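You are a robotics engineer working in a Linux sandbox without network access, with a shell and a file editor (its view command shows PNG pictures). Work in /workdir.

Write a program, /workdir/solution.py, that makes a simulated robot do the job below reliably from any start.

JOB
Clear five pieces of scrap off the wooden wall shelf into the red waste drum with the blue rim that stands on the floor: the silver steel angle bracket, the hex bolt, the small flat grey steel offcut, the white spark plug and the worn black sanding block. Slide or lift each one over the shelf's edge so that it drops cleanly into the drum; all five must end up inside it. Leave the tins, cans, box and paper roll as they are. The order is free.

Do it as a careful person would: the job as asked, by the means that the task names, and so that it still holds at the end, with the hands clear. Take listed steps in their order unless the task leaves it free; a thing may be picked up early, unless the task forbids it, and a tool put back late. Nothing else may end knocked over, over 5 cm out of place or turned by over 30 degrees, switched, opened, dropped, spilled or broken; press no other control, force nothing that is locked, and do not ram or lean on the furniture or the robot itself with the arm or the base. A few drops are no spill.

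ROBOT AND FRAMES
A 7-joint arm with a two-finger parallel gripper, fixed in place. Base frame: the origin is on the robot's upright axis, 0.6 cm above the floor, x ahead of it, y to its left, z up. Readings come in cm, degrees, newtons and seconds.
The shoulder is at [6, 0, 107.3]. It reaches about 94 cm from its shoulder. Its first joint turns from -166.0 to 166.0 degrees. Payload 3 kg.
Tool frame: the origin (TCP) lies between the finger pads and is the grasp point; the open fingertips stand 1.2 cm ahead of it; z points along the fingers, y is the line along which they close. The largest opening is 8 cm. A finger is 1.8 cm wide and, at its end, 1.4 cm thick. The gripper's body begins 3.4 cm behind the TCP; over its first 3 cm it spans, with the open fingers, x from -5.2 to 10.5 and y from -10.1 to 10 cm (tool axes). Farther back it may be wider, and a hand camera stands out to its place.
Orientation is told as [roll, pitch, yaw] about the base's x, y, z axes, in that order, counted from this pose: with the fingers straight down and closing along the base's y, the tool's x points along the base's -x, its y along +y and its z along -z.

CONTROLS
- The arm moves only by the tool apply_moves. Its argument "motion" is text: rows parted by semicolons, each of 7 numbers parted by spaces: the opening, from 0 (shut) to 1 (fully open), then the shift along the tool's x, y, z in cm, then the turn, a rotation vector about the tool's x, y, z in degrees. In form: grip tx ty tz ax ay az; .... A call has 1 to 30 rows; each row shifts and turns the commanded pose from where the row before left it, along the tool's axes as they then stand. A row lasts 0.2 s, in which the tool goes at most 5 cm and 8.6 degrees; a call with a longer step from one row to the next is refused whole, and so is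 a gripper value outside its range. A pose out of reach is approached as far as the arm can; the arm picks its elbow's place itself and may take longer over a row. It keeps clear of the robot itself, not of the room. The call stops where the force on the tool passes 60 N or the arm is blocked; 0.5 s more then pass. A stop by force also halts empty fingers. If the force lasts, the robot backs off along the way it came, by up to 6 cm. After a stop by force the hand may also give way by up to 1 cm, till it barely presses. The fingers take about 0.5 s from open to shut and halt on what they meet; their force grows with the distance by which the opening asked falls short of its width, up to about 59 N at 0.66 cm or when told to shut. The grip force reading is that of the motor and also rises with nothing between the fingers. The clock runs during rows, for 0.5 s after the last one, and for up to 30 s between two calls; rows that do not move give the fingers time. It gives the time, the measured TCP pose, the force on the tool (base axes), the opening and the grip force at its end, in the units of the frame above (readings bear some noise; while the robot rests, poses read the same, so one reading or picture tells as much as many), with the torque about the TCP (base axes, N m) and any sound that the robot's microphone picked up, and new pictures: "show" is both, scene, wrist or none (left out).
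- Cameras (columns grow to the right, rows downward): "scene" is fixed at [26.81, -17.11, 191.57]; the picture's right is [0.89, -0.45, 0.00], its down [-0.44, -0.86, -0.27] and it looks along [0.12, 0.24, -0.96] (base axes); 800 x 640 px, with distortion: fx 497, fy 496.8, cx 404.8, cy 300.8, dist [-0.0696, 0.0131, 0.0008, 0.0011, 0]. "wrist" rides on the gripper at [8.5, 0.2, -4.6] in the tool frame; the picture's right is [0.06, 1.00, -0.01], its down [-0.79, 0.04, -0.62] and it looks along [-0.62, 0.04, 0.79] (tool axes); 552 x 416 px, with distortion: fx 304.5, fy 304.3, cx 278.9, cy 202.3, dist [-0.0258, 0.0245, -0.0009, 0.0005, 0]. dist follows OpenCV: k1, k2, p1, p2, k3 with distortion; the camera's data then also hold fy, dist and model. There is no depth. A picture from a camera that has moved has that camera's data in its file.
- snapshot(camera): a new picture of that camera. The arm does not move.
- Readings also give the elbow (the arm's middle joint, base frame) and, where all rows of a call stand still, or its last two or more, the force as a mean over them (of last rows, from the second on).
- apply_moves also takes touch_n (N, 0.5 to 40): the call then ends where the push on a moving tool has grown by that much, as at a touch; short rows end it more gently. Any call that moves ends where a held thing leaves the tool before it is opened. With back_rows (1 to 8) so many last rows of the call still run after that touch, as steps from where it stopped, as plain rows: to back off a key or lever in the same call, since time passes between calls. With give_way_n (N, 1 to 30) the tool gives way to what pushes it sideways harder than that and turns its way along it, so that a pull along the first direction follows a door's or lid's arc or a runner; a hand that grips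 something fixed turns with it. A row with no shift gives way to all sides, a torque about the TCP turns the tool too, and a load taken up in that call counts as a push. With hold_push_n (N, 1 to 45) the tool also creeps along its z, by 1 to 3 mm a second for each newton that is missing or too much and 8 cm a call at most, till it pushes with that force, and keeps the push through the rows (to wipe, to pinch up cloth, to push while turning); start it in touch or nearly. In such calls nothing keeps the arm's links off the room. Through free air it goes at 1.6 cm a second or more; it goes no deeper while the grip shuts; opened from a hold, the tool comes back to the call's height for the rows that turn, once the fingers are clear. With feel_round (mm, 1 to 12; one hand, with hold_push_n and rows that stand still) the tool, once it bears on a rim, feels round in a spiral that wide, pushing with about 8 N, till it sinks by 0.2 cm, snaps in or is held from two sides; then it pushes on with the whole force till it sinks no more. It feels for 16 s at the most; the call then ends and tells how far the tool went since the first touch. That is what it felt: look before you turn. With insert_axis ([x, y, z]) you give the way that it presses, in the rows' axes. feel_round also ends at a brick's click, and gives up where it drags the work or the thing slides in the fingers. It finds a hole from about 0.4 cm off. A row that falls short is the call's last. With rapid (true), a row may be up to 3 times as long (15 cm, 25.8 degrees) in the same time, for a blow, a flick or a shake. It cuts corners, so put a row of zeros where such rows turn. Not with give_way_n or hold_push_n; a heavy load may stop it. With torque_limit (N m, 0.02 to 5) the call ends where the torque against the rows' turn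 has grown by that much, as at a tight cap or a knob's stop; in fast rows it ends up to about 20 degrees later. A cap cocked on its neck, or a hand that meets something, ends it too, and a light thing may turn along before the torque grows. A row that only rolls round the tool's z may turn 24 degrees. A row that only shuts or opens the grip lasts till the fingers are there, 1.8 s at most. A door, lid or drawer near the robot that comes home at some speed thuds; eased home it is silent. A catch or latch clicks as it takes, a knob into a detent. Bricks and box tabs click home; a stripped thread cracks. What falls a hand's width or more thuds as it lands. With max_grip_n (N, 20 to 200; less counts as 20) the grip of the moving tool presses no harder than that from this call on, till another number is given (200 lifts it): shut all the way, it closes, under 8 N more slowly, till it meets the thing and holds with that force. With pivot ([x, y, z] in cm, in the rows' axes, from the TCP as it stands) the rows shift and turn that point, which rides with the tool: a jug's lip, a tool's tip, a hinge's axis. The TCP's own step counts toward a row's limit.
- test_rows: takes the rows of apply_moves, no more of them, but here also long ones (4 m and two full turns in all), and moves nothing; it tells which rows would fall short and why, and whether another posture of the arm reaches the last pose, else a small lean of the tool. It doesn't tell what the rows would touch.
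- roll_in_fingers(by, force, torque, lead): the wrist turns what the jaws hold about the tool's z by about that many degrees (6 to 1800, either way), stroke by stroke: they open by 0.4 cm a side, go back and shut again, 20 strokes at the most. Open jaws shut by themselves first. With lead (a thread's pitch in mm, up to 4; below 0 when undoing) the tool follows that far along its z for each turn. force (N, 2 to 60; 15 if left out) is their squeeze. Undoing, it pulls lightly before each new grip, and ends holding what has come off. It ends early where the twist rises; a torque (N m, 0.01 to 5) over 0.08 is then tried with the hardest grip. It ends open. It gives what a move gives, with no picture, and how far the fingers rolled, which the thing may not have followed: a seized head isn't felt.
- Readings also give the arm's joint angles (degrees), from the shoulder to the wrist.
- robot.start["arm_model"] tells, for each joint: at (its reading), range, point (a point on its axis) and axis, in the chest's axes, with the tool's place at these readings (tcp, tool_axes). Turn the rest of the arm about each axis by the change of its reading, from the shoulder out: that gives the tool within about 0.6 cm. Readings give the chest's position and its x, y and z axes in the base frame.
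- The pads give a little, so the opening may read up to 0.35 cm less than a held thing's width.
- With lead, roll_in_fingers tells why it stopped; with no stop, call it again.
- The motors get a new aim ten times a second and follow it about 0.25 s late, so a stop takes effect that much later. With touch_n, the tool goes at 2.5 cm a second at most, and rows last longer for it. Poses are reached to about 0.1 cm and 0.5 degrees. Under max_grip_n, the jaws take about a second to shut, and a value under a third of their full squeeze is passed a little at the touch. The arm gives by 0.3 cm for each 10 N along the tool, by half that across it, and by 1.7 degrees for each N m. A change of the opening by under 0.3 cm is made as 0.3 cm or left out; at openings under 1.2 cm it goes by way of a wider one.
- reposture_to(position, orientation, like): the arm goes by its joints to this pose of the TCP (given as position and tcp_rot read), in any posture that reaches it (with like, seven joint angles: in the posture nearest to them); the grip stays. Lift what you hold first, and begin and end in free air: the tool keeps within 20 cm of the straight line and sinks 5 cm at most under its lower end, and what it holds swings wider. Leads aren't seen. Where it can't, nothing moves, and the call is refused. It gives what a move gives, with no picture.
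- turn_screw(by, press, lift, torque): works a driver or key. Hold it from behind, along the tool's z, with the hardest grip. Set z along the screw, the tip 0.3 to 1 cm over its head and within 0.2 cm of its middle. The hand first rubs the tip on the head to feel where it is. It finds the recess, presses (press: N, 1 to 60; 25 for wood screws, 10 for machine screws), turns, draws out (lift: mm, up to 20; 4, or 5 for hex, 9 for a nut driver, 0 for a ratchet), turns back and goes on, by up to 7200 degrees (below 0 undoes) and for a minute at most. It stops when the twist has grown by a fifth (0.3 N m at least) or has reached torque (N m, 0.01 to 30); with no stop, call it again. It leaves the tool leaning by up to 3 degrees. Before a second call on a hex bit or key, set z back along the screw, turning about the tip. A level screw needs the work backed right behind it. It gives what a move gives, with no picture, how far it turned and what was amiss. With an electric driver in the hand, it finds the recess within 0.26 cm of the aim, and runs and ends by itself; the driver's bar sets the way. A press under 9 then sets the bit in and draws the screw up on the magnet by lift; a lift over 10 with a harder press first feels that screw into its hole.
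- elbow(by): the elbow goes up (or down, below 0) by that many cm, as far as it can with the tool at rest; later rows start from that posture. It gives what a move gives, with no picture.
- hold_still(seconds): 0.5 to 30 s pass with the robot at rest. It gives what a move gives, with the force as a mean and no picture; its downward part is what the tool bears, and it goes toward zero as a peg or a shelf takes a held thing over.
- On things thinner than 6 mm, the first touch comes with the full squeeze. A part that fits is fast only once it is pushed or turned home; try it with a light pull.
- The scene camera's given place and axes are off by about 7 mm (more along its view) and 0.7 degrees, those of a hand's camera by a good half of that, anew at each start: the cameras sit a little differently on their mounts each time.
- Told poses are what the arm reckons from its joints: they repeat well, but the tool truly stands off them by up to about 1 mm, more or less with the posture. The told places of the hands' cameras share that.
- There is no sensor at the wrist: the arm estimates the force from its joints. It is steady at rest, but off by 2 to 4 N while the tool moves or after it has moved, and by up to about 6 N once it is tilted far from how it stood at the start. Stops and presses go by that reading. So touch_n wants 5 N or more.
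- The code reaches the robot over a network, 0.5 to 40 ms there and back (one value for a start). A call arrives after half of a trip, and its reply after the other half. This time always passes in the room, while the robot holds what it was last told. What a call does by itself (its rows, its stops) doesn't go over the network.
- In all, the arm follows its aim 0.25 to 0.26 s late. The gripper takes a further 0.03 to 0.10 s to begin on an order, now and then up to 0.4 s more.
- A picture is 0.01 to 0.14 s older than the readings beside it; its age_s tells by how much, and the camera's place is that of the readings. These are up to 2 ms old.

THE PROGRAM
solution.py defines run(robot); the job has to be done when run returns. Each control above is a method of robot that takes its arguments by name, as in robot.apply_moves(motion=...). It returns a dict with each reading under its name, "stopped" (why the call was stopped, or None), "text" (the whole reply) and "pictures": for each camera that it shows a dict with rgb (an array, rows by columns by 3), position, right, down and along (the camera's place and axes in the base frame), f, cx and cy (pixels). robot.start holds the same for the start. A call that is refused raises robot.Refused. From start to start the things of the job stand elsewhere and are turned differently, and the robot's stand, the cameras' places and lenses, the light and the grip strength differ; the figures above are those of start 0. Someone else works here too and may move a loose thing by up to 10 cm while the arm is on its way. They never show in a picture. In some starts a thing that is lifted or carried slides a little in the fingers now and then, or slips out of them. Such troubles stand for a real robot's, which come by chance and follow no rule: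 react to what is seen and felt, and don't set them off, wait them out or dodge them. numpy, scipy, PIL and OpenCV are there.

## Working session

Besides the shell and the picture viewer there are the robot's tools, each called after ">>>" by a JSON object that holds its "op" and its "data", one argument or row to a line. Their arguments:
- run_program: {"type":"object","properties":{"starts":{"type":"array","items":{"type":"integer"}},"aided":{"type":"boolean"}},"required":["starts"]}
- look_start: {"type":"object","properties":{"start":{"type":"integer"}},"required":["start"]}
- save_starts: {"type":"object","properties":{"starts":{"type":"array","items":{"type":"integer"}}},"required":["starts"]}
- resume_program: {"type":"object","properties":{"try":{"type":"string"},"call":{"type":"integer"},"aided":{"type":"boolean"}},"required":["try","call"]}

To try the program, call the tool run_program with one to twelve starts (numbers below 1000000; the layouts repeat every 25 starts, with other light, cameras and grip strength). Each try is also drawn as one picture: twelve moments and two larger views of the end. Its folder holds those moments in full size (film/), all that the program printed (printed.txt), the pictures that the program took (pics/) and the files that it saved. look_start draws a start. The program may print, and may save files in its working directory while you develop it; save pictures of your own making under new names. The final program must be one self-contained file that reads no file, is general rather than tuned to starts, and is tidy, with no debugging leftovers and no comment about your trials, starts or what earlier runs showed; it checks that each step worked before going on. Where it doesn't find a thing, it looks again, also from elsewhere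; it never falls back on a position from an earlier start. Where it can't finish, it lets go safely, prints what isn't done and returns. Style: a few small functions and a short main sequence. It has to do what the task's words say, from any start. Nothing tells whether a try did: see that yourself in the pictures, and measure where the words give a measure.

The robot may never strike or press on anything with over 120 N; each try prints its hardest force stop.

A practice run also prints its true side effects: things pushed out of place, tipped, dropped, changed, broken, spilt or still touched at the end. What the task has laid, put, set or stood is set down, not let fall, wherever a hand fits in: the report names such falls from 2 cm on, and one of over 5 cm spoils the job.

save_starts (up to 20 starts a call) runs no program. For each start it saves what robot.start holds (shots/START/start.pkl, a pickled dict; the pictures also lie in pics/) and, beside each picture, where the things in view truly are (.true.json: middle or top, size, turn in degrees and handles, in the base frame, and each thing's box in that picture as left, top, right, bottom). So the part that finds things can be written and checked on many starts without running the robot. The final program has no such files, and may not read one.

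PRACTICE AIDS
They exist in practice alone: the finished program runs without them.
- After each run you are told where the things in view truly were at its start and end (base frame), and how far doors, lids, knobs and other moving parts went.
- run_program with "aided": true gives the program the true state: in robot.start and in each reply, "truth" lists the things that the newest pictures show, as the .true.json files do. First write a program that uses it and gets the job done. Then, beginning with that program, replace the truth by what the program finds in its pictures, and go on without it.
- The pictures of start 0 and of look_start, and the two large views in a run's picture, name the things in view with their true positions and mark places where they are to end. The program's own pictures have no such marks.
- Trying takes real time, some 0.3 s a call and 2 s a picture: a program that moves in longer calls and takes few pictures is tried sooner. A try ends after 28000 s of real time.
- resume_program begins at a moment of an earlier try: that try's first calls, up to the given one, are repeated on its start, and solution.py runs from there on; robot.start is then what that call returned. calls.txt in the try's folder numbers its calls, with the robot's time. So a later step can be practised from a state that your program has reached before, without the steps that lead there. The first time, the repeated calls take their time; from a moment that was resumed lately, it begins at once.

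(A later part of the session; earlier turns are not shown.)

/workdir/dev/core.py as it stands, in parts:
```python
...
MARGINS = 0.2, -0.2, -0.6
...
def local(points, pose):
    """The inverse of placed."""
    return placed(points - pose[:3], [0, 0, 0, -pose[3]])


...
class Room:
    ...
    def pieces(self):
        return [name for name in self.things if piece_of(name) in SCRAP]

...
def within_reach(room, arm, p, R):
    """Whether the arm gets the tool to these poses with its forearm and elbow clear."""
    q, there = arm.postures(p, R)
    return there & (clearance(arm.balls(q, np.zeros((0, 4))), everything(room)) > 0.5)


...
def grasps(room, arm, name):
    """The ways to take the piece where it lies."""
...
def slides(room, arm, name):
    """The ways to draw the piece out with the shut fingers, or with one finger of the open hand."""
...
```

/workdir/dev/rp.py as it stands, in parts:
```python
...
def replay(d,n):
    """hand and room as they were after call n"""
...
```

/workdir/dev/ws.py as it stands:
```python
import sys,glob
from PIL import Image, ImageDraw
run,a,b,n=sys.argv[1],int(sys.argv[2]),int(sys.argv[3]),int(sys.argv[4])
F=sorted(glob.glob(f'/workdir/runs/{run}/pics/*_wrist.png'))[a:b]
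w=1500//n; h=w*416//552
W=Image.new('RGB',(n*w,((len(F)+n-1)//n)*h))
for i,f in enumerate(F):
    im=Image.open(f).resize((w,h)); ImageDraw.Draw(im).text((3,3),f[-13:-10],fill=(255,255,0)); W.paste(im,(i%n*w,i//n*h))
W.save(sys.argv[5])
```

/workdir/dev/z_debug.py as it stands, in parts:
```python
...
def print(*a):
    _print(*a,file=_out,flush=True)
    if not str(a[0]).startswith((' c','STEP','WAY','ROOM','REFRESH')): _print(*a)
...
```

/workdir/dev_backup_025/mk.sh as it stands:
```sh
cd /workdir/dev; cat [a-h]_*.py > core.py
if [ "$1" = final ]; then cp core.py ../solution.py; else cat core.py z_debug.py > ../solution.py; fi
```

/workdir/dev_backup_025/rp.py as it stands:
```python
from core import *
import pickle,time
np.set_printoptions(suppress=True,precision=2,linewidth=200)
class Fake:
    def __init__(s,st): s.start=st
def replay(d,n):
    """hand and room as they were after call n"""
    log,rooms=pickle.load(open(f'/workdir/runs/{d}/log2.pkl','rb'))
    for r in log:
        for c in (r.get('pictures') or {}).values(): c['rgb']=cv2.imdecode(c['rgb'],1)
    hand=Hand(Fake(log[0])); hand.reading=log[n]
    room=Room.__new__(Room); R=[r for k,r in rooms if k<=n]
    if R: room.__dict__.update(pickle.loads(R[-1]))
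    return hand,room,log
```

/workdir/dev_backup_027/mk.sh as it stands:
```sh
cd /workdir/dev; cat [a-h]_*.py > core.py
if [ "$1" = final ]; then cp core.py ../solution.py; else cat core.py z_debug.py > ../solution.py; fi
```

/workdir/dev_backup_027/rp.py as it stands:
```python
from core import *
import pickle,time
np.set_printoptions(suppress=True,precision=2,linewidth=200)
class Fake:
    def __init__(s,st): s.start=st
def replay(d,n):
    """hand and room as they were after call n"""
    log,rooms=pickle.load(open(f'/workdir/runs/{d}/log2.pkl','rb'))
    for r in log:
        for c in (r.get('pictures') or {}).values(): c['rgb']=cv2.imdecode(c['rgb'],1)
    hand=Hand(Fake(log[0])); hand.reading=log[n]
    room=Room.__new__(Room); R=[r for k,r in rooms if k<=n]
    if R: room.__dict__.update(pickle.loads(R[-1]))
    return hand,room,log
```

View /tmp/a.png

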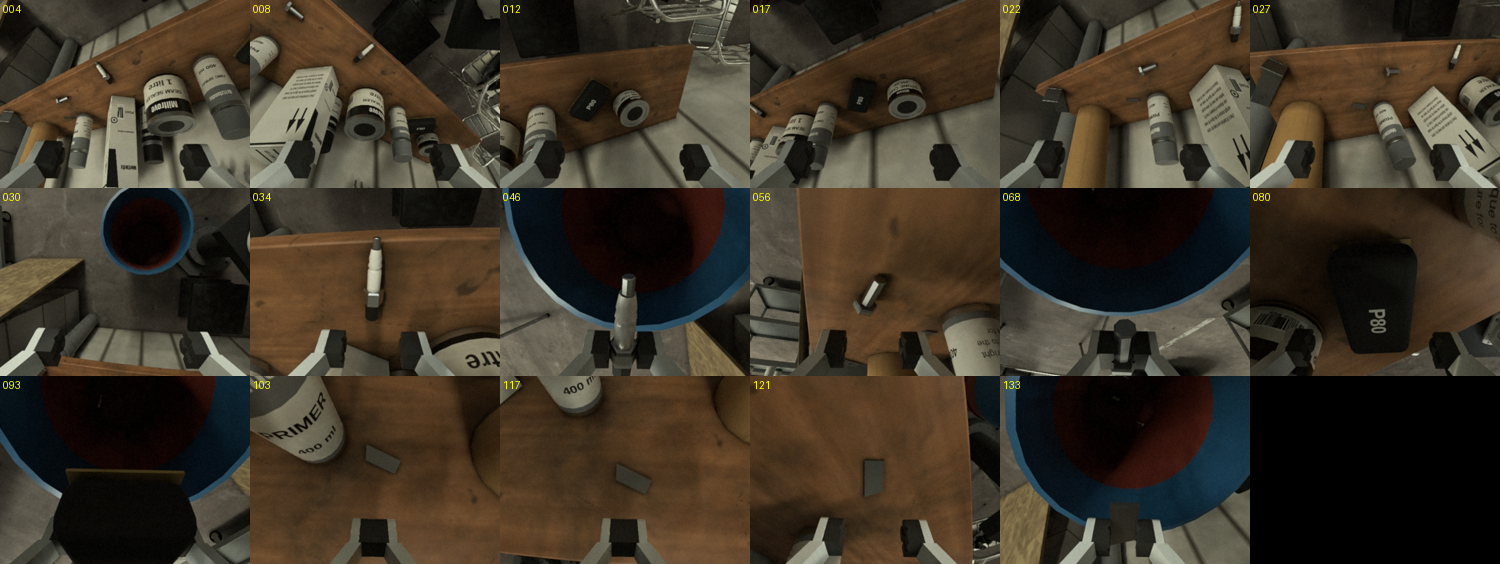

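```bash
cd /workdir && sed -n 170,656p solution.py
```

```text
# ---------------------------------------------------------------- pictures

class View:
    """A picture freed of distortion, with its camera's pose and the part of it that the arm doesn't hide."""

    def __init__(self, camera, picture, arm_balls):
        self.camera = camera
        self.told = np.array(picture["position"]), np.array([picture["right"], picture["down"], picture["along"]])
        self.origin, self.axes = self.told
        self.focal = np.array([picture["f"], picture.get("fy", picture["f"])])
        self.centre = np.array([picture["cx"], picture["cy"]])
        lens = np.block([[np.diag(self.focal), self.centre[:, None]], [UP]])
        rgb, frame = (cv2.undistort(image, lens, np.array(picture.get("dist", np.zeros(5)), float))
                      for image in (np.ascontiguousarray(picture["rgb"]), np.ones(picture["rgb"].shape[:2], np.float32)))
        self.logs = np.log(cv2.GaussianBlur(rgb.astype(np.float32), (0, 0), 0.8) + 4)
        self.warmth = self.logs[..., 0] - self.logs[..., 2]
        self.open = cv2.erode(np.floor(frame + 0.01), np.ones((3, 3)))
        rows, columns = self.open.shape
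        rays = self.rays(grid(np.arange(rows), np.arange(columns))[:, ::-1])
        self.steepness = (np.clip(-unit(rays)[:, 2], 0, 1) ** 3).reshape(rows, columns).astype(np.float32)
        for ball in arm_balls:
            depth = (ball[:3] - self.origin) @ self.axes[2]
            if depth > 2 * ball[3]:
                paint(self.open, self.pixels(ball[:3] + SPHERE * (ball[3] + 0.3 + depth / 40)), 0)

    def correct(self, error):
        """Take the camera's mounting error (shift and rotation vector, in its own axes) into account."""
        origin, axes = self.told
        self.origin, self.axes = origin + error[:3] @ axes, Rotation.from_rotvec(error[3:], degrees=True).as_matrix() @ axes

    def pixels(self, points):
        seen = (points - self.origin) @ self.axes.T
        return seen[..., :2] / np.maximum(seen[..., 2:], 1.0) * self.focal + self.centre

    def corners(self, part):
        """The pixels that span a convex part, cut off where it passes behind the camera."""
        depth = (part - self.origin) @ self.axes[2:].T - 1
        ahead = depth[:, 0] > 0
        if ahead.all():
            return self.pixels(part)
        a, b, da, db = part[ahead, None], part[~ahead], depth[ahead, None], depth[~ahead]
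        return self.pixels(np.vstack([part[ahead], *(a + (b - a) * da / (da - db))])) if ahead.any() else np.full((1, 2), -9.0)

    def scale(self, points):
        """Pixels to the centimetre at these points."""
        return self.focal[0] / np.linalg.norm(points - self.origin, axis=-1)

    def rays(self, pixels):
        return np.c_[(pixels - self.centre) / self.focal, np.ones(len(pixels))] @ self.axes

    def on_level(self, pixels, height):
        rays = self.rays(pixels)
        return self.origin + rays * (height - self.origin[2]) / rays[:, 2:]

    def sample(self, image, points):
        """The image's values at a 2-D array of points; 0 outside it."""
        return cv2.remap(image, self.pixels(points).astype(np.float32), None, cv2.INTER_LINEAR)


def paint(image, pixels, value):
    cv2.fillConvexPoly(image, cv2.convexHull(np.round(pixels * 16).astype(np.int32)), value, shift=4)


def brown(view):
    """+1 where the picture is browner than the room at large, -1 where not, 0 where the arm is."""
    red, yellow = (d - np.percentile(d, 50 if view.camera == "scene" else 30) for d in np.moveaxis(-np.diff(view.logs), -1, 0))
    return np.where((red + yellow > 0.3) & (red > 0.08) & (yellow > 0.05), view.open, -view.open)


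def rough_shelf(views):
    """Score and pose (x, y, z, yaw of the front left corner) of the long brown board with a bare front edge."""
    u, v = np.arange(-140, 140.0), np.arange(15, 130.0)
    level = grid(u, v, [SHELF_NOMINAL_HEIGHT]).reshape(len(u), len(v), 3)
    pattern = np.zeros((round(SHELF_LENGTH) + 12, round(SHELF_DEPTH) + 6), np.float32)
    pattern[:, :16] = -1
    pattern[6:-6, 6:] = 0.2
    pattern[6:-6, 6:12] = 1
    images, best = [brown(view) for view in views], (-np.inf, None)
    for yaw in np.arange(-180, 180, 1.0):
        points = level @ turn("z", yaw).T
        top = np.clip(sum(view.sample(image, points) for view, image in zip(views, images)), -0.3, 1)
        score = cv2.matchTemplate(top, pattern, cv2.TM_CCORR) / pattern.clip(0).sum()
        i, j = np.unravel_index(score.argmax(), score.shape)
        if score[i, j] > best[0]:
            best = score[i, j], np.array([*points[i + 6, j + 6], yaw])
    return best


def grain_matches(views, shelf, reach):
    """Pairs of pixels in two views that show the same bit of wood grain, sought up to reach cm apart."""
    cell, half, span = 0.2, 18, round(reach / 0.2)
    u, v = np.arange(-5, SHELF_LENGTH + 5, cell), np.arange(-5, SHELF_DEPTH + 5, cell)
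    points = placed(grid(u, v, [0]), shelf).reshape(len(u), len(v), 3)
    inside = np.outer((u > 1) & (u < SHELF_LENGTH - 1), (v > 1) & (v < SHELF_DEPTH - 1))
    tops = []
    for view in views:
        wood = cv2.erode((view.sample(view.grey * view.open, points) < -0.5).astype(np.float32), np.ones((7, 7))) * inside
        bright = view.sample(view.logs[..., 0] + view.logs[..., 1], points) * wood
        fine, broad = (cv2.GaussianBlur(bright, (0, 0), s) / (cv2.GaussianBlur(wood, (0, 0), s) + 1e-6) for s in (1.2, 5))
        tops.append(((fine - broad) * wood, cv2.blur(wood, (2 * half, 2 * half))))
    matches = []
    for a, b in itertools.combinations(range(len(views)), 2):
        pairs = []
        for i, j in itertools.product(range(48, len(u) - 44, 25), range(48, len(v) - 44, 25)):
            if min(tops[a][1][i, j], tops[b][1][i, j]) < 0.75:
                continue
            area, patch = (tops[k][0][i - w:i + w, j - w:j + w] for k, w in ((b, half + span), (a, half)))
            alike = cv2.matchTemplate(area, patch, cv2.TM_CCOEFF_NORMED)
            m, n = np.unravel_index(alike.argmax(), alike.shape)
            if alike[m, n] > 0.55 and 0 < min(m, n) and max(m, n) < 2 * span:
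                peak = [k - span + (s[0] - s[2]) / (2 * (s[0] - 2 * s[1] + s[2]) - 1e-9)
                        for k, s in ((m, alike[m - 1:m + 2, n]), (n, alike[m, n - 1:n + 2]))]
                pairs.append([points[i, j], points[i, j] + turn("z", shelf[3]) @ [*peak, 0] * cell])
        if pairs:
            pairs = np.array(pairs)
            matches.append((views[a], views[a].pixels(pairs[:, 0]), views[b], views[b].pixels(pairs[:, 1])))
    return matches


def calibrate(views, shelf):
    """The cameras' mounting errors and the shelf's height that make the wood grain agree in all views."""
    spread = np.array([0.3, 0.3, 0.6] + [0.35] * 3 + [0.6, 0.6, 1.2] + [0.6] * 3 + [3.0])
    guess = np.r_[np.zeros(12), shelf[2]]

    def misfit(x, matches):
        for view in views:
            view.correct(x[:6] if view.camera == "wrist" else x[6:12])
        apart = [(a.on_level(pa, x[12]) - b.on_level(pb, x[12]))[:, :2].ravel() for a, pa, b, pb in matches]
        return np.concatenate(apart + [0.1 * (x - guess) / spread])

    x = guess
    for reach, scale in ((4.0, 0.3), (1.0, 0.1)):
        matches = grain_matches(views, np.r_[shelf[:2], x[12], shelf[3]], reach)
        x = least_squares(misfit, x, loss="soft_l1", f_scale=scale, args=(matches,)).x
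        x = least_squares(misfit, x, loss="cauchy", f_scale=scale, args=(matches,)).x
    misfit(x, [])
    return {"wrist": x[:6], "scene": x[6:12]}, x[12]


def wood_levels(views, shelf):
    """Warmth of the grey things and of the wood, as one camera shows them."""
    points = placed(grid(np.arange(2, SHELF_LENGTH - 2, 0.5), np.arange(2, SHELF_DEPTH - 2, 0.5), [0]), shelf)[None]
    warmth = np.concatenate([view.sample(view.warmth, points)[view.sample(view.open, points) > 0.99] for view in views])
    grey, wood = np.percentile(warmth, [8, 70])
    for _ in range(5):
        cut = (grey + wood) / 2
        grey, wood = np.median(warmth[warmth < cut]), np.median(warmth[warmth >= cut])
    return grey, wood


def greyness(view, levels, shelf):
    """From -1, wood, to 1, a grey thing. Wood in glare is pale but bright; steel that mirrors it is brown but dark."""
    grey, wood = levels
    red, tint = view.logs[..., 0], (view.warmth - grey) / (wood - grey)
    plain, limit = (tint > 0.7) * covered(view, SHELF, shelf) * view.open, 0.55
    if plain.sum() > 500:
        brighter = view.logs[..., 2] + wood - np.percentile(red[plain > 0], 75)
        limit = np.interp(brighter, (0.1, 0.8), (limit, 0.17))
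        patch = [int(4 * view.focal[0] / max(view.origin[2] - shelf[2], 10))] * 2
        darker = cv2.blur(red * plain, patch) / (cv2.blur(plain, patch) + 1e-4) - red
        tint -= 0.7 * (darker - 0.1).clip(0)
    return np.clip(2.75 * (1 - tint / limit), -1, 1).astype(np.float32)


# ---------------------------------------------------------------- shapes, and finding them by their outlines

def slab(x, y, z):
    return grid(x, y, z)


def ring(radius, corners=16):
    angles = np.linspace(0, 2 * np.pi, corners, endpoint=False)
    return radius * np.c_[np.cos(angles), np.sin(angles)]


def upright(radius, height):
    return np.array([(x, y, z) for z in (0, height) for x, y in ring(radius)])


def rod(ends, heights, radius):
    return np.array([(x, y, z + h) for x, h in zip(ends, heights) for y, z in ring(radius, 8)])


# Each shape is a list of convex parts, given by their corners, with x along the thing.
SHELF = [slab((0, SHELF_LENGTH), (0, SHELF_DEPTH), (-2.5, 0))]
SURELY_SHELF = [slab((0.4, SHELF_LENGTH - 0.4), (0.3, SHELF_DEPTH - 0.9), (-2.2, 0))]
ROLL, BOX = "paper roll", "box"
BLOCK, BRACKET, PLUG, BOLT, OFFCUT = SCRAP = "sanding block", "angle bracket", "spark plug", "hex bolt", "steel offcut"
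SHINY = BRACKET, PLUG, BOLT, OFFCUT
STANDING = {BOX: [slab((-4, 4), (-6, 6), (0, 27))], "big tin": [upright(6, 14)], "small tin": [upright(5, 7)],
            **{f"can {k}": [upright(3.2, 20)] for k in (1, 2, 3)}}
SHAPES = {
    **STANDING,
    ROLL: [upright(6, 72)],
    BLOCK: [np.vstack([slab((-6.05, 6.05), (-2.6, 2.6), (0.4, 2.9)), slab((-5.4, 5.4), (-3.3, 3.3), (0.4, 2.9)),
                       slab((-5.4, 5.4), (-2.6, 2.6), (3.4,))])],
    BRACKET: [slab((-7, 7), (-2.2, 2.2), (0, 0.4)), slab((6.6, 7), (-2.2, 2.2), (0, 5))],
    PLUG: [rod((-4.15, -3.3), (0.5, 0.5), 0.3), rod((-3.3, 0.3), (0.55, 0.75), 0.55),
           rod((0.3, 1.8), (0.8, 0.85), 0.9), rod((1.8, 4.1), (0.85, 0.95), 0.6)],
    BOLT: [rod((-2, 1.3), (0.6, 1.05), 0.6), rod((1.3, 2), (1.05, 1.15), 1.15)],
    OFFCUT: [np.vstack([slab((-2.5, 2.5), (-1,), (0, 0.3)), slab((-2.5, 1.7), (1,), (0, 0.3))])],
    BLOCK + ", on its side": [slab((-6.05, 6.05), (-1.7, 1.7), (0, 6.6))],
    BRACKET + ", on its left": [slab((-7, 7), (-0.2, 0.2), (0, 4.4)), slab((6.6, 7), (0, 4.8), (0, 4.4))],
    BRACKET + ", on its right": [slab((-7, 7), (-0.2, 0.2), (0, 4.4)), slab((6.6, 7), (-4.8, 0), (0, 4.4))],
    BRACKET + ", on its end": [slab((-0.2, 0.2), (-2.2, 2.2), (0, 14)), slab((0, 4.8), (-2.2, 2.2), (0, 0.4))],
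    BRACKET + ", upside down": [np.vstack([slab(foot, (-2.2, 2.2), (0,)), slab((5.4, 5.8), (-2.2, 2.2), (4.3, 4.6))])
                                for foot in ((-7.4, -7), (7, 7.4))],
    BOLT + ", on its head": [upright(1.15, 0.7), upright(0.6, 4)],
}


def piece_of(name):
    return name.split(",")[0]


def outline(view, parts, pose):
    """The window of the picture in which the shape shows, and its mask there."""
    corners = [view.corners(placed(part, pose)) for part in parts]
    every, size = np.vstack(corners), view.open.shape[::-1]
    low, high = (np.clip(edge, 0, size).astype(int) for edge in (every.min(0) - 1, every.max(0) + 3))
    window, (width, height) = np.s_[low[1]:high[1], low[0]:high[0]], high - low
    if not width * height:
        return window, np.zeros((height, width), np.float32)
    fine = 4 if width * height < 6000 else 2
    mask = np.zeros((height * fine, width * fine), np.uint8)
    for pixels in corners:
        paint(mask, (pixels - low + 0.5) * fine - 0.5, 255)
    return window, cv2.resize(mask, (width, height), interpolation=cv2.INTER_AREA) * np.float32(1 / 255)


def covered(view, parts, pose):
    window, mask = outline(view, parts, pose)
    image = np.zeros_like(view.open)
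    image[window] = mask
    return image


def cover(evidence, parts, pose):
    """The sum of the evidence, a list of (view, image), inside the shape's outlines."""
    total = 0.0
    for view, image in evidence:
        window, mask = outline(view, parts, pose)
        total += float(np.vdot(image[window], mask))
    return total


def fit(evidence, parts, pose, step=1.0, fineness=0.03):
    """Shift and turn the shape on its level to where it covers most evidence; returns (score, pose)."""
    def moved(x):
        return np.r_[placed([x[0], x[1], 0], pose), pose[3] + x[2]]
    twist = 0 if is_round(parts) else step * 60 / np.abs(np.vstack(parts)[:, :2]).max()
    score, x = climb(lambda x: cover(evidence, parts, moved(x)), np.zeros(3), [step, step, twist], fineness)
    return score, moved(x)


def is_round(parts):
    return np.ptp(np.linalg.norm(parts[0][:, :2], axis=1)) < 0.01 and len(parts[0]) > 8


def search(evidence, parts, shelf, near=None):
    """The best place for the shape anywhere on the shelf, or about near; returns (score, pose)."""
    step = np.clip(np.ptp(np.vstack(parts)[:, 1]) / 4, 0.6, 1.5)
    spots = placed(grid(np.arange(-1, SHELF_LENGTH + 1, step), np.arange(-1, SHELF_DEPTH, step), [0]), shelf)
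    middle = parts[0][:, 2].mean()
    core = np.array([spots + UP * min(middle, 1), spots + UP * max(min(middle, 1), middle / 2)])
    seen = np.vstack([view.sample(image, core) for view, image in evidence])
    likely = seen.sum(0) + np.minimum(seen, 0).sum(0) > 0.3
    if near is not None:
        likely &= np.linalg.norm(spots - near[:3], axis=1) < 16
    if not likely.any():
        return 0.0, None
    spots, rng = spots[likely], np.random.default_rng(0)
    probes = np.vstack([rng.dirichlet(np.full(len(part), 1 / len(part)), 80 // len(parts)) @ part for part in parts])
    yaws = [0] if is_round(parts) else np.arange(0, 360, 15)
    rough = np.concatenate([sum(view.sample(image, spots[:, None] + placed(probes, [0, 0, 0, yaw])).sum(1) * view.scale(spots) ** 2
                                for view, image in evidence) for yaw in yaws])
    poses = np.c_[np.tile(spots, (len(yaws), 1)), np.repeat(yaws, len(spots))]
    tried = []
    while len(tried) < (4 if is_round(parts) else 10) and rough.max() > -np.inf:
        pose = poses[rough.argmax()]
        tried.append(fit(evidence, parts, pose, step, 0.4))
        close = np.linalg.norm(poses[:, :2] - pose[:2], axis=1) < 4 * step
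        rough[close & (np.cos(np.radians(poses[:, 3] - pose[3])) > 0.6)] = -np.inf
    best = [pose + [0, 0, 0, flip] for _, pose in sorted(tried, key=first)[-2:] for flip in yaws[::12]]
    return max((fit(evidence, parts, pose, step / 2, 0.05) for pose in best), key=first)


def find_drum(views, shelf, known=None):
    """Middle (x, y, z) and radius of the drum's blue rim, None if it doesn't show; a known drum keeps its size."""
    evidence = [(view, view.blue * view.open * (1 - covered(view, SHELF, shelf))) for view in views]

    def collar(radius):
        top, low = (np.c_[ring(r, 20), np.full(20, z)] for r, z in ((radius, 0), (radius - 1, -COLLAR)))
        return [np.array([top[k - 1], top[k], low[k - 1], low[k]]) for k in range(20)]

    spots = placed(grid(np.arange(0, SHELF_LENGTH + 20, 2.5), np.arange(-90, 15, 2.5), [0]), shelf) * [1, 1, 0]
    spots = np.vstack([spots + UP * z for z in (48, 54, 60, 66)])
    probes = np.array([part.mean(0) for part in collar(18)])
    rough = sum(view.sample(cv2.blur(image.clip(0), (7, 7)), spots[:, None] + probes).sum(1) for view, image in evidence)
    guess, steps = ([*spots[rough.argmax()], 18], [2, 2, 4, 1]) if known is None else (known, [3, 3, 0, 0])
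    score, drum = climb(lambda x: cover(evidence, collar(x[3]), [*x[:3], 0]), guess, steps, 0.03)
    return drum if score > 0.4 * cover([(v, np.abs(e)) for v, e in evidence], collar(drum[3]), [*drum[:3], 0]) + 200 else None


class Room:
    """Where the shelf, the drum and the things on the shelf were last seen, and which pieces are still to go."""

    def __init__(self, shelf):
        self.shelf, self.drum, self.things, self.left = shelf, None, {}, list(SCRAP)
        self.levels, self.errors, self.surveyed, self.margin = {}, {}, False, MARGINS[0]

    @property
    def pieces(self):
        return [name for name in self.things if piece_of(name) in SCRAP]

    @property
    def missing(self):
        return [piece for piece in self.left if piece not in map(piece_of, self.things)]

    def learn(self, views):
        """Settle the cameras, the shelf and all on it from views that cover the shelf."""
        shelf = self.shelf = rough_shelf(views)[1]
        self.levels = {c: wood_levels([v for v in views if v.camera == c], shelf) for c in ("wrist", "scene")}
        self.errors, height = calibrate(self.prepare(views), shelf)
        wood = [(view, -view.grey * view.open) for view in views]
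        self.shelf = fit(wood, SHELF, np.r_[shelf[:2], height, shelf[3]], 3, 0.01)[1]
        self.drum, self.things = find_drum(views, self.shelf), {}
        self.find(views, [*STANDING, BLOCK, BRACKET])
        for name in [ROLL, *STANDING]:
            self.find(views, [name])
        for name in self.pieces:
            del self.things[name]
        self.find(views, SCRAP)

    def prepare(self, views):
        for view in views:
            view.correct(self.errors.get(view.camera, np.zeros(6)))
            view.grey = greyness(view, self.levels[view.camera], self.shelf)
            view.blue = np.clip((self.levels[view.camera][0] - view.warmth - 0.4) * 5, -1, 1).astype(np.float32)
        return views

    def evidence(self, views, name):
        """Per view: positive where the named thing may well show, negative where it can't be."""
        result = []
        for view in views:
            others = np.zeros_like(view.open)
            for other, pose in self.things.items():
                if other != name:
                    others += covered(view, SHAPES[other], pose)
            if name == ROLL:
                image = -view.grey * (1 - covered(view, SHELF, self.shelf))
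            else:
                image = np.minimum(view.grey, covered(view, SURELY_SHELF, self.shelf))
            if piece_of(name) in SHINY:
                image *= view.steepness
            result.append((view, image * view.open * (cv2.dilate(others, np.ones((3, 3))) == 0)))
        return result

    def agreement(self, views, name, pose, size=1.0, doubt=15):
        """From 1, the thing shows at this pose, through 0, hidden, to -1, bare wood there."""
        if pose is None:
            return -1
        evidence, parts = self.evidence(views, name), [size * part + (1 - size) * part.mean(0) for part in SHAPES[name]]
        return cover(evidence, parts, pose) / (cover([(view, np.abs(image)) for view, image in evidence], parts, pose) + doubt)

    def plausible(self, views, name, pose):
        """Whether the thing shows at this pose; of a piece, more than half must show in some view."""
        shares = [cover([(view, np.float32(image > 0))], SHAPES[name], pose) / (outline(view, SHAPES[name], pose)[1].sum() + 30)
                  for view, image in self.evidence(views, name)]
        return self.agreement(views, name, pose) > 0.3 and (piece_of(name) not in SCRAP or max(shares) > 0.5)

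    def find(self, views, wanted, enough=100):
        """Place the wanted things, on whichever face they lie: always that one next which explains most."""
        bounds, fresh = {name: np.inf for name in SHAPES if piece_of(name) in wanted}, {}
        while bounds:
            name = max(bounds, key=bounds.get)
            if name not in fresh:
                strictness = 1.5 if piece_of(name) in SHINY else 3
                evidence = [(view, np.minimum(image, strictness * image)) for view, image in self.evidence(views, name)]
                score, fresh[name] = search(evidence, SHAPES[name], self.shelf)
                bounds[name] = score if name in wanted else 0.85 * score
            elif bounds[name] > enough and self.plausible(views, name, fresh[name]):
                self.things[name] = fit(self.evidence(views, name), SHAPES[name], fresh[name], 0.5, 0.1)[1]
                bounds, fresh = {other: 2 * bounds[other] for other in bounds if piece_of(other) != piece_of(name)}, {}
            else:
                del bounds[name]

    def gone(self, views, name):
        return self.agreement(views, name, self.things[name], 0.6, 15 if name in self.pieces else 500) < -0.2

    def follow(self, views, name):
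        """Fit the thing anew where it was, or nearby if it fits clearly better there; False if it shows at neither place."""
        evidence, parts, pose = self.evidence(views, name), SHAPES[name], self.things[name]
        score, here = fit(evidence, parts, pose, 0.5)
        rival, there = search(evidence, parts, self.shelf, pose)
        if rival > 1.15 * max(score, 0):
            overlaps = np.linalg.norm((there - here)[:2]) < np.ptp(np.vstack(parts)[:, 0]) / 2
            if overlaps or self.agreement(views, name, there) > max(0.6, self.agreement(views, name, here) + 0.4):
                here = there
        shows = self.agreement(views, name, here) > (0.3 if name in self.pieces else 0.6)
        if shows:
            self.things[name] = here
        return shows

    def refresh(self, views, target=None):
        """Follow the target, and the standing things that no longer show where they were."""
        self.prepare(views)
        for name in set(self.things) - set(self.pieces):
            if self.gone(views, name):
                self.follow(views, name)
        if target and not self.follow(views, target) and self.gone(views, target):
            del self.things[target]

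    def recover(self, views):
        """Find the pieces that are missing or no longer show where they were."""
        self.refresh(views)
        for name in [name for name in self.pieces if self.gone(views, name)]:
            del self.things[name]
        self.find(views, self.missing, 50)

    def drum_stays(self, views, held):
        """Whether the drum, seen past the parts of the held piece, still stands where it stood; if not, it is followed."""
        for view in self.prepare(views):
            view.open *= cv2.dilate(covered(view, held, np.zeros(4)), np.ones((25, 25))) == 0
        drum = find_drum(views, self.shelf, self.drum)
        if drum is None or np.linalg.norm(drum - self.drum) < 2.5:
            return True
        self.drum = drum
        return False


# ---------------------------------------------------------------- keeping clear, and finding ways

# Space to keep out of, in the shelf's frame: the wall, what hangs on it, what stands beside the shelf.
WALL = slab((-60, 200), (SHELF_DEPTH, 60), (-90, 120))
FIXTURES = [WALL, slab((-60, 200), (29, 60), (21, 120)), slab((-60, 200), (19, 60), (46, 120)),
            slab((97, 114), (21.5, 60), (26, 50)), slab((133, 200), (17, 60), (-90, 120)),
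            slab((143, 200), (-80, 60), (-90, 120)), slab((-60, 35), (-80, 0), (-90, -6))]
# Where things may stand as long as the shelf has not been looked over.
UNSEEN = [slab((-25, 155), (-2, 40), (-3, 27)), slab((100, 155), (10, 40), (0, 73)), slab((-60, 200), (-99, 40), (-90, 0))]
# In the base frame: the robot's stand, its shoulder, and the height of the scene camera.
OWN_SPACE = [slab((-21, 17), (-13, 23), (0, 75)), slab((-2, 14), (-9, 9), (0, 110)), slab((-99, 120), (-99, 120), (174, 200))]
# How far a degree of each joint moves the hand, in cm.
STRIDE = np.array([1.0, 0.9, 0.7, 0.7, 0.35, 0.4, 0.2])


def solid(corners, pose, margin, rounded=False):
    """An upright box with rounded sides: (pose of its middle, half sizes, radius, distance to keep)."""
    half = np.ptp(corners, axis=0) / 2
    radius = half[0] * rounded
    return np.r_[placed(corners.min(0) + half, pose), pose[3]], half - [radius, radius, 0], radius, margin


def solids(room, names, margin):
    return [solid(part, room.things[name], margin + 0.5 * (name == ROLL), is_round(SHAPES[name]))
            for name in names if name in room.things for part in SHAPES[name]]


def furniture(room):
    """All that must not be touched at all."""
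    result = solids(room, [*STANDING, ROLL], room.margin) + [solid(box, np.zeros(4), 0) for box in OWN_SPACE]
    result += [solid(box, room.shelf, 0.2) for box in FIXTURES + ([] if room.surveyed else UNSEEN)]
    if room.drum is not None:
        x, y, height, radius = room.drum
        stave = slab((radius - 2, radius), (-radius / 5, radius / 5), (0, height))
        result += [solid(stave, [x, y, 0, yaw], 0.7) for yaw in np.arange(0, 360, 22.5)]
    return result


def everything(room, held=None):
    return furniture(room) + solids(room, set(room.pieces) - {held}, 0.2) + [solid(SHELF[0], room.shelf, 0.2)]


def clearance(balls, obstacles):
    """For each set of balls, the least room to spare towards the obstacles (up to 6 cm); negative if they don't fit."""
    least = np.full(balls.shape[:-1], 6, np.float32)
    px, py, pz, size = np.ascontiguousarray(np.moveaxis(balls, -1, 0), np.float32)
    bounds = slab(*[((axis - size).min(), (axis + size).max()) for axis in (px, py, pz)])
    for pose, half, radius, margin in obstacles:
        corners = local(bounds, pose)
        if (np.maximum(corners.min(0), -corners.max(0)) - half).max() < radius + 6:
            cx, cy, cz, hx, hy, hz, radius, margin = np.float32([*pose[:3], *half, radius, margin])
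            c, s = np.float32(turn("z", pose[3])[:2, 0])
            x, y, z = np.abs((px - cx) * c + (py - cy) * s) - hx, np.abs((py - cy) * c - (px - cx) * s) - hy, np.abs(pz - cz) - hz
            least = np.minimum(least, corner_distance(corner_distance(x, y) - radius, z) - size - margin)
    return least.min(-1).astype(float)
```

```bash
cd /workdir && sh dev/mk.sh; cat dev/rp.py; python dev/ws.py 057_start136 13 31 6 /tmp/a.png; python dev/ws.py 057_start138 19 25 3 /tmp/b.png
```

```text
from core import *
import pickle,time
np.set_printoptions(suppress=True,precision=2,linewidth=200)
_vi=View.__init__
def _vinit(s,camera,picture,balls):
    _vi(s,camera,picture,balls); s.rgb=cv2.undistort(np.ascontiguousarray(picture['rgb']),np.block([[np.diag(s.focal), s.centre[:, None]], [UP]]),np.array(picture['dist'],float))
View.__init__=_vinit
Room.margin=0.2
class Fake:
    def __init__(s,st): s.start=st
def replay(d,n):
    """hand and room as they were after call n"""
    log,rooms=pickle.load(open(f'/workdir/runs/{d}/log2.pkl','rb'))
    for r in log:
        for c in (r.get('pictures') or {}).values(): c['rgb']=cv2.imdecode(c['rgb'],1)
    hand=Hand(Fake(log[0])); hand.reading=log[n]
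    room=Room.__new__(Room); R=[r for k,r in rooms if k<=n]
    if R: room.__dict__.update(pickle.loads(R[-1]))
    return hand,room,log
```

>>> {"op": "run_program", "data": {
  "starts": [147,138,136],
  "aided": true
}}

```text
start 147: the program ran to its end; ended at 314 s after 124 calls; force stops 0; side effects: none; picture: runs/058_start147/film.png
truly, at the start (base frame, cm): steel bracket middle [91.0, -15.8, 94.6], turned -169.0 degrees; waste drum middle [32.8, -31.2, 31.2], turned 160.0 degrees; hex bolt middle [66.9, 4.9, 93.1], turned -47.0 degrees; steel offcut middle [81.7, 7.2, 92.3], turned 114.0 degrees; spark plug middle [50.3, 15.5, 92.9], turned -42.0 degrees; sanding block middle [27.6, 47.8, 93.8], turned -172.0 degrees; zinc spray can middle [38.5, 39.9, 102.1], turned -29.0 degrees; combination spanner middle [47.9, 53.0, 128.6], turned -130.0 degrees; combination spanner middle [52.0, 49.3, 128.1], turned 49.0 degrees; combination spanner middle [43.8, 56.6, 129.1], turned -133.0 degrees; seam sealer tin middle [50.0, 34.0, 99.1], turned -44.0 degrees; combination spanner middle [39.6, 60.2, 129.6], turned 140.0 degrees; combination spanner middle [35.5, 63.9, 130.1], turned -42.0 degrees; cavity wax can middle [61.9, 34.6, 102.1], turned -32.0 degrees; combination spanner middle [31.4, 67.5, 130.6], turned -146.0 degrees; stone chip tin middle [21.3, 59.3, 95.6], turned -47.0 degrees
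truly, at the end (base frame, cm): steel bracket middle [91.0, -15.8, 94.6], turned -169.0 degrees; waste drum middle [32.8, -31.2, 31.2], turned 160.0 degrees; hex bolt middle [39.2, -22.7, 1.9], turned 79.0 degrees; steel offcut middle [31.1, -36.4, 4.5], turned -8.0 degrees; spark plug middle [19.4, -34.6, 1.8], turned -13.0 degrees; sanding block middle [31.7, -36.3, 2.7], turned -79.0 degrees
Not done: not known to be in the drum: angle bracket

start 138: the program ran to its end; ended at 385 s after 164 calls; force stops 0; side effects: none; picture: runs/058_start138/film.png
truly, at the start (base frame, cm): steel bracket middle [90.9, 0.7, 95.2], turned 84.0 degrees; waste drum middle [40.9, -18.8, 31.1], turned -68.0 degrees; hex bolt middle [71.1, 15.8, 93.6], turned -38.0 degrees; steel offcut middle [89.5, 19.4, 92.9], turned -110.0 degrees; spark plug middle [55.2, 30.3, 93.5], turned -48.0 degrees; sanding block middle [34.2, 60.7, 94.4], turned -147.0 degrees; abrasive discs box middle [71.1, 33.4, 106.2], turned -107.0 degrees; seam sealer tin middle [57.3, 44.5, 99.7], turned -63.0 degrees; primer can middle [81.4, 24.3, 102.7], turned 8.0 degrees
truly, at the end (base frame, cm): steel bracket middle [37.8, -7.4, 4.7], turned 0.0 degrees; waste drum middle [40.9, -18.8, 31.1], turned -68.0 degrees; hex bolt middle [50.2, -12.9, 2.5], turned 16.0 degrees; steel offcut middle [40.4, -4.6, 1.7], turned 8.0 degrees; spark plug middle [39.5, -11.6, 2.4], turned -110.0 degrees; sanding block middle [37.7, -18.1, 3.3], turned 129.0 degrees
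REFUSED reposture_to it found no way there; nothing moved
! c136 stopped: the held thing left the tool; the commanded pose is now the measured one
! failed c137 discard take steel offcut
! seek ended c141 {'steel offcut': (101.7, 6.4)} missing []

start 136: the program ran to its end; ended at 306 s after 127 calls; force stops 0; side effects: none; picture: runs/058_start136/film.png
truly, at the start (base frame, cm): steel bracket middle [76.6, 0.6, 93.9], turned -30.0 degrees; waste drum middle [39.2, -29.2, 26.3], turned 151.0 degrees; hex bolt middle [57.2, 22.1, 92.3], turned -62.0 degrees; steel offcut middle [59.0, 15.1, 91.5], turned -83.0 degrees; spark plug middle [40.4, 33.0, 92.2], turned -44.0 degrees; sanding block middle [20.3, 62.0, 93.1], turned 30.0 degrees; primer can middle [68.9, 31.0, 101.4], turned -59.0 degrees; abrasive discs box middle [57.3, 37.8, 104.9], turned -43.0 degrees; masking paper roll middle [85.1, 21.3, 127.4], turned -72.0 degrees
truly, at the end (base frame, cm): steel bracket middle [37.1, -25.6, 2.3], turned -65.0 degrees; waste drum middle [39.2, -29.2, 26.3], turned 151.0 degrees; steel offcut middle [48.3, -28.5, 0.3], turned 173.0 degrees; spark plug middle [36.2, -33.7, 0.9], turned -40.0 degrees; sanding block middle [29.3, -34.6, 2.7], turned -79.0 degrees
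```

View /tmp/a.png

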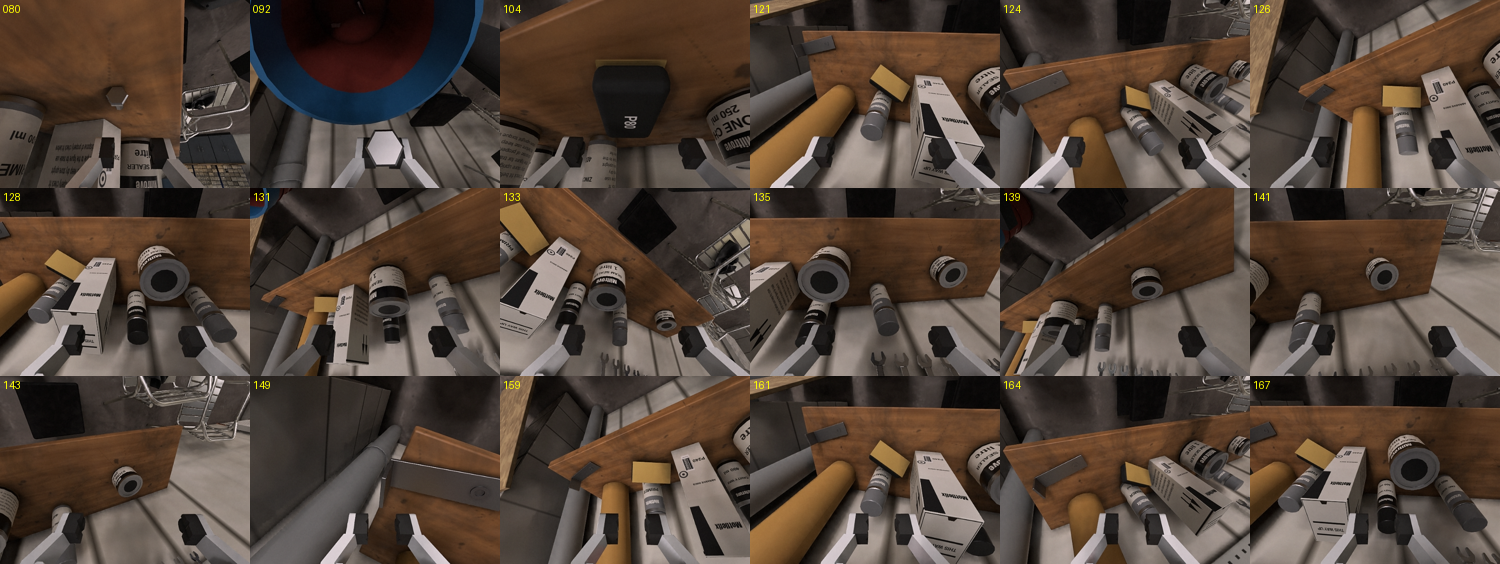

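View /tmp/b.png

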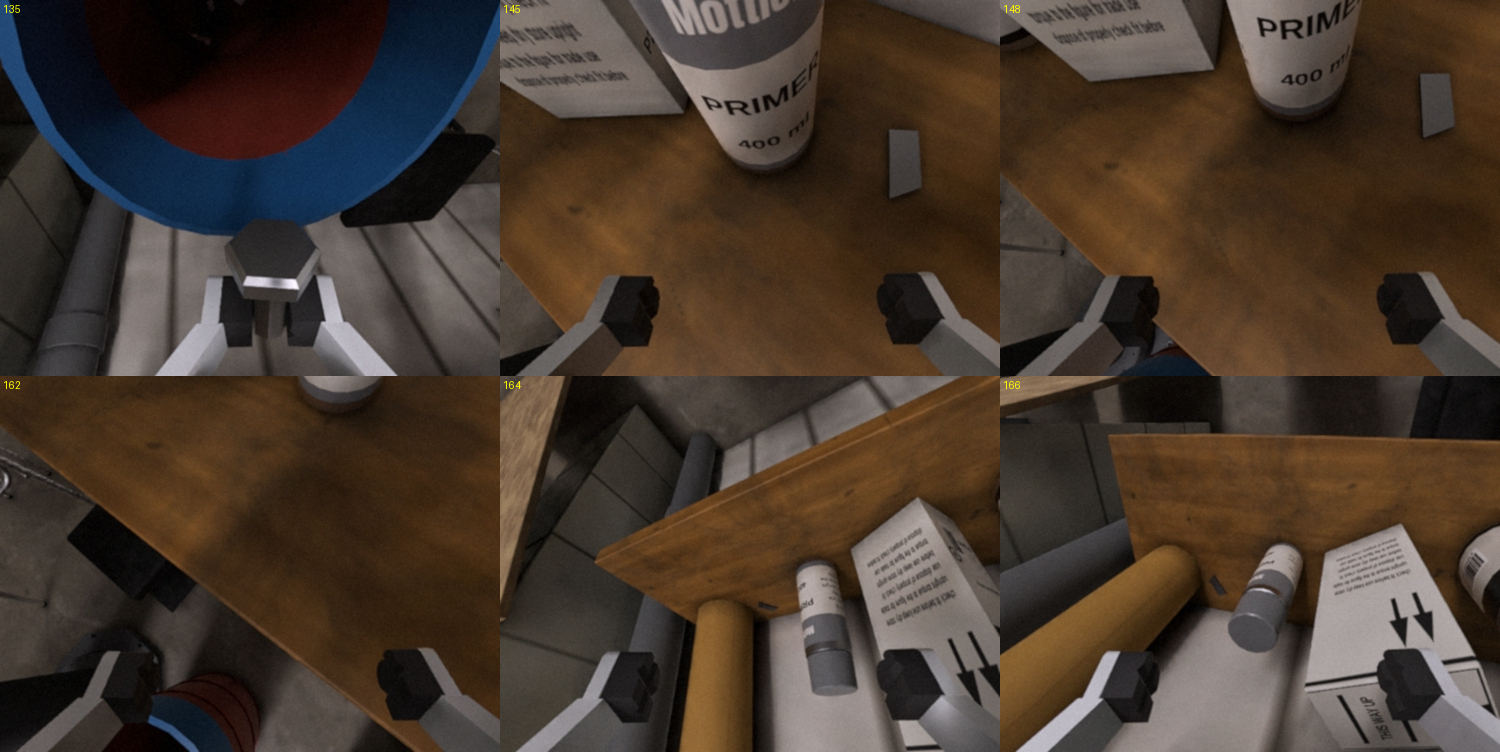

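```bash
cd /workdir && grep "^ROOM" runs/058_start147/debug.txt; tail -12 runs/058_start147/debug.txt | cut -c1-200; sed -n 77,158p dev/core.py; cd dev; cat > t40.py <<'E'
from rp import *
hand,room,log=replay('058_start147',124)
n=room.pieces[0]; print(n,room.things[n],local(room.things[n][:3],room.shelf),room.things[n][3]-room.shelf[3],'true',local(np.array([91.0,-15.8,94.6]),room.shelf))
for room.margin in MARGINS:
    G=grasps(room,hand.arm,n); S=slides(room,hand.arm,n)
    print(room.margin,len(G),len(S))
    for A in (G,S):
        if A:
            A=sorted(A,key=first); ok=within_reach(room,hand.arm,np.array([a.p for a in A]),np.array([a.R for a in A]))
            print('  best',A[0].cost,'reach',ok.sum(),[round(a.cost,1) for a,o in zip(A,ok) if o][:5])
E
python t40.py
```

```text
ROOM t65 [-10.21  64.07  92.1  -41.66] drum (array([ 95.35, -42.72, -30.55]), np.float64(19.6)) {'box': (82.6, 21.3), 'can 1': (52.5, 14.2), 'big tin': (65.1, 17.8), 'can 2': (99.0, 20.9), 'small tin': (26.6, 17.6), 'can 3': (126.9, 4.0), 'paper roll': (123.4, 19.9), 'sanding block': (39.1, 12.9), 'spark plug': (77.4, 3.9), 'hex bolt': (96.9, 7.0), 'angle bracket, on its end': (72.7, 23.8), 'steel offcut': (106.3, 18.6)}
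 c118 t304.9 rows3  [100.21 -44.96 -14.57] F [0.4, -0.4, 0.4] gap 3.82 0.1  
STEP none t0.6
WAY t0.2 [(100, -45, -15), (95, -38, 16)] spare 6.0 
 c119 t307.7 rows1 reposture_to [ 95.42 -38.19  16.22] F [0.8, 1.5, 1.2] gap 3.82 0.0  
 c120 t308.6 rows2 {'show': 'none'} [ 95.43 -38.19  16.21] F [0.9, 1.5, 1.2] gap 3.82 0.1  
 c121 t309.9 rows3  [ 95.43 -38.19  16.21] F [0.9, 1.5, 1.2] gap 7.96 0.1  
STEP none t0.7
WAY t0.1 [(95, -38, 16), (95, -38, 16)] spare 6.0 
 c122 t311.5 rows1 reposture_to [ 95.43 -38.19  16.21] F [0.8, 1.6, 1.2] gap 7.96 0.1  
 c123 t312.4 rows2 {'show': 'none'} [ 95.43 -38.19  16.21] F [0.8, 1.6, 1.3] gap 7.96 0.2  
 c124 t313.6 rows3  [ 95.43 -38.19  16.21] F [0.9, 1.5, 1.2] gap 7.96 0.1  
Not done: not known to be in the drum: angle bracket
class Arm:
    """Kinematics of the arm, and its shape as balls (x, y, z, radius). Methods take many postures at once."""

    def __init__(self, start):
        model = start["arm_model"]
        chest, axes = np.array(start["chest position"]), np.array(start["chest axes"])
        self.at, self.range = np.array(model["at"]), np.array(model["range"])
        self.points = chest + np.array(model["point"]) @ axes
        self.axes = unit(np.array(model["axis"]) @ axes)
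        self.tcp = chest + np.array(model["tcp"]) @ axes
        self.tool_axes = Rotation.from_matrix((np.array(model["tool_axes"]) @ axes).T).as_matrix()
        camera, (p, R) = start["pictures"]["wrist"], pose_of(start)
        self.lens = (camera["position"] - p) @ R
        self.lens_axes = np.array([camera["right"], camera["down"], camera["along"]]) @ R
        wrist, along, side = self.points[4], self.axes[4], self.axes[5]
        self.forearm = np.array([[*(wrist - back * along + out * side), radius] for back, out, radius in
                                 [(0, 0, 6), (0, 7, 7), (8, 8, 6.5), (16, 6, 7), (24, 1, 7.5), (32, 0, 8)]])
        self.elbow = np.array([[*(self.points[3] + out * self.axes[3]), 8] for out in (-5, 5)])

    def hand(self, gap):
        """Balls of the hand in the tool frame; the first FINGER_BALLS are the fingers'."""
        finger = [(0.35, 0.7, 0.6, 0.7), (-0.35, 0.7, 0.6, 0.7), (0, 0.8, -0.3, 1), (0, 1.3, -1.5, 1.15), (0, 1.7, -2.7, 1.2)]
        balls = [(x, side * (gap / 2 + y), z, r) for side in (1, -1) for x, y, z, r in finger]
        balls += [(0, y, -5.4, 2.25) for y in np.linspace(-8, 8, 9)]
        balls += [(0, y, z, 3.3 - abs(y) / 10) for y in np.linspace(-7.6, 7.6, 7) for z in (-8, -10.4)]
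        balls += [(x, y, z, 1.1) for x in (-1.1, 1.1) for y in (-9.2, 9.2) for z in (-4.4, -6.4, -8.4, -10.4)]
        balls += [(-3.6, 0, z, 2.4) for z in (-6, -7.6)] + [(x, -6.5, -13, 3) for x in (-2.2, 2.2)]
        balls += [(0, 0, z, 5) for z in (-14, -18, -22, -25.5)]
        camera = self.lens - 1.5 * self.lens_axes[2]
        balls += [(*camera, 2.6)] + [(*(camera + share * ([3, 0, -10] - camera)), 1.2) for share in (0.45, 0.7)]
        return np.array(balls)

    def links(self, q):
        """Rotation and shift of each link from where it stood at the start."""
        R, t, motions = np.eye(3)[None], np.zeros((1, 3)), []
        for angle, axis, point in zip(np.radians(q - self.at).T, self.axes, self.points):
            pivot = t + R @ point
            R = R @ Rotation.from_rotvec(angle[:, None] * axis).as_matrix()
            t = pivot - R @ point
            motions.append((R, t))
        return motions

    def tool(self, q):
        R, t = self.links(q)[-1]
        return t + R @ self.tcp, R @ self.tool_axes

    def balls(self, q, hand):
        *_, (E, e), (F, f), _, (R, t) = self.links(q)
        return np.hstack([carried(hand, t + R @ self.tcp, R @ self.tool_axes),
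                          carried(self.forearm, f, F), carried(self.elbow, e, E)])

    def solve(self, p, R, seed, rounds=20):
        """The postures next to seed that put the tool at these poses, and which of them get there."""
        q = np.array(np.broadcast_to(seed, (len(p), 7)), float)
        for left in range(rounds, -1, -1):
            motions = self.links(q)
            last, shift = motions[-1]
            at = shift + last @ self.tcp
            twist = Rotation.from_matrix(R @ (last @ self.tool_axes).mT).as_rotvec()
            miss = np.hstack([p - at, 30 * twist])
            there = np.linalg.norm(miss, axis=1) < 0.05
            if there.all() or not left:
                return q, there
            J = np.stack([np.hstack([np.cross(M @ axis, at - t - M @ point), 30 * M @ axis])
                          for (M, t), axis, point in zip(motions, self.axes, self.points)], -1)
            step = (J.mT @ np.linalg.solve(J @ J.mT + np.eye(6), miss[..., None]))[..., 0]
            step /= np.maximum(1, np.abs(step).max(1, keepdims=True) / 0.5)
            q += np.degrees(step)
            q[:, :6] = q[:, :6].clip(self.range[:6, 0] + 8, self.range[:6, 1] - 8)

    def unwound(self, q, margin):
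        return (q[:, 6] > self.range[6, 0] + margin) & (q[:, 6] < self.range[6, 1] - margin)

    def postures(self, p, R):
        """The postures with the elbow up for these poses, and which of them are within easy reach."""
        seed = np.tile([0.0, 0, 0, 110, 0, 70, 0], (len(p), 1))
        seed[:, 0] = bearing(p - self.points[0])
        seed[:, 6] = seed[:, 0] - bearing(np.c_[R[:, 1, 1] - R[:, 0, 0], -R[:, 1, 0] - R[:, 0, 1]])
        q, there = self.solve(p, R, seed)
        q[:, 6] = (q[:, 6] - self.range[6, 0]) % 360 + self.range[6, 0]
        return q, there & self.unwound(q, 13) & (q[:, 3] > 38)

angle bracket, on its end [ 59.97  33.51  92.1  389.78] [72.75 23.8   0.  ] 431.4407900704485 true [128.7    7.59   2.5 ]
0.2 0 0
-0.2 0 0
-0.6 0 0
```

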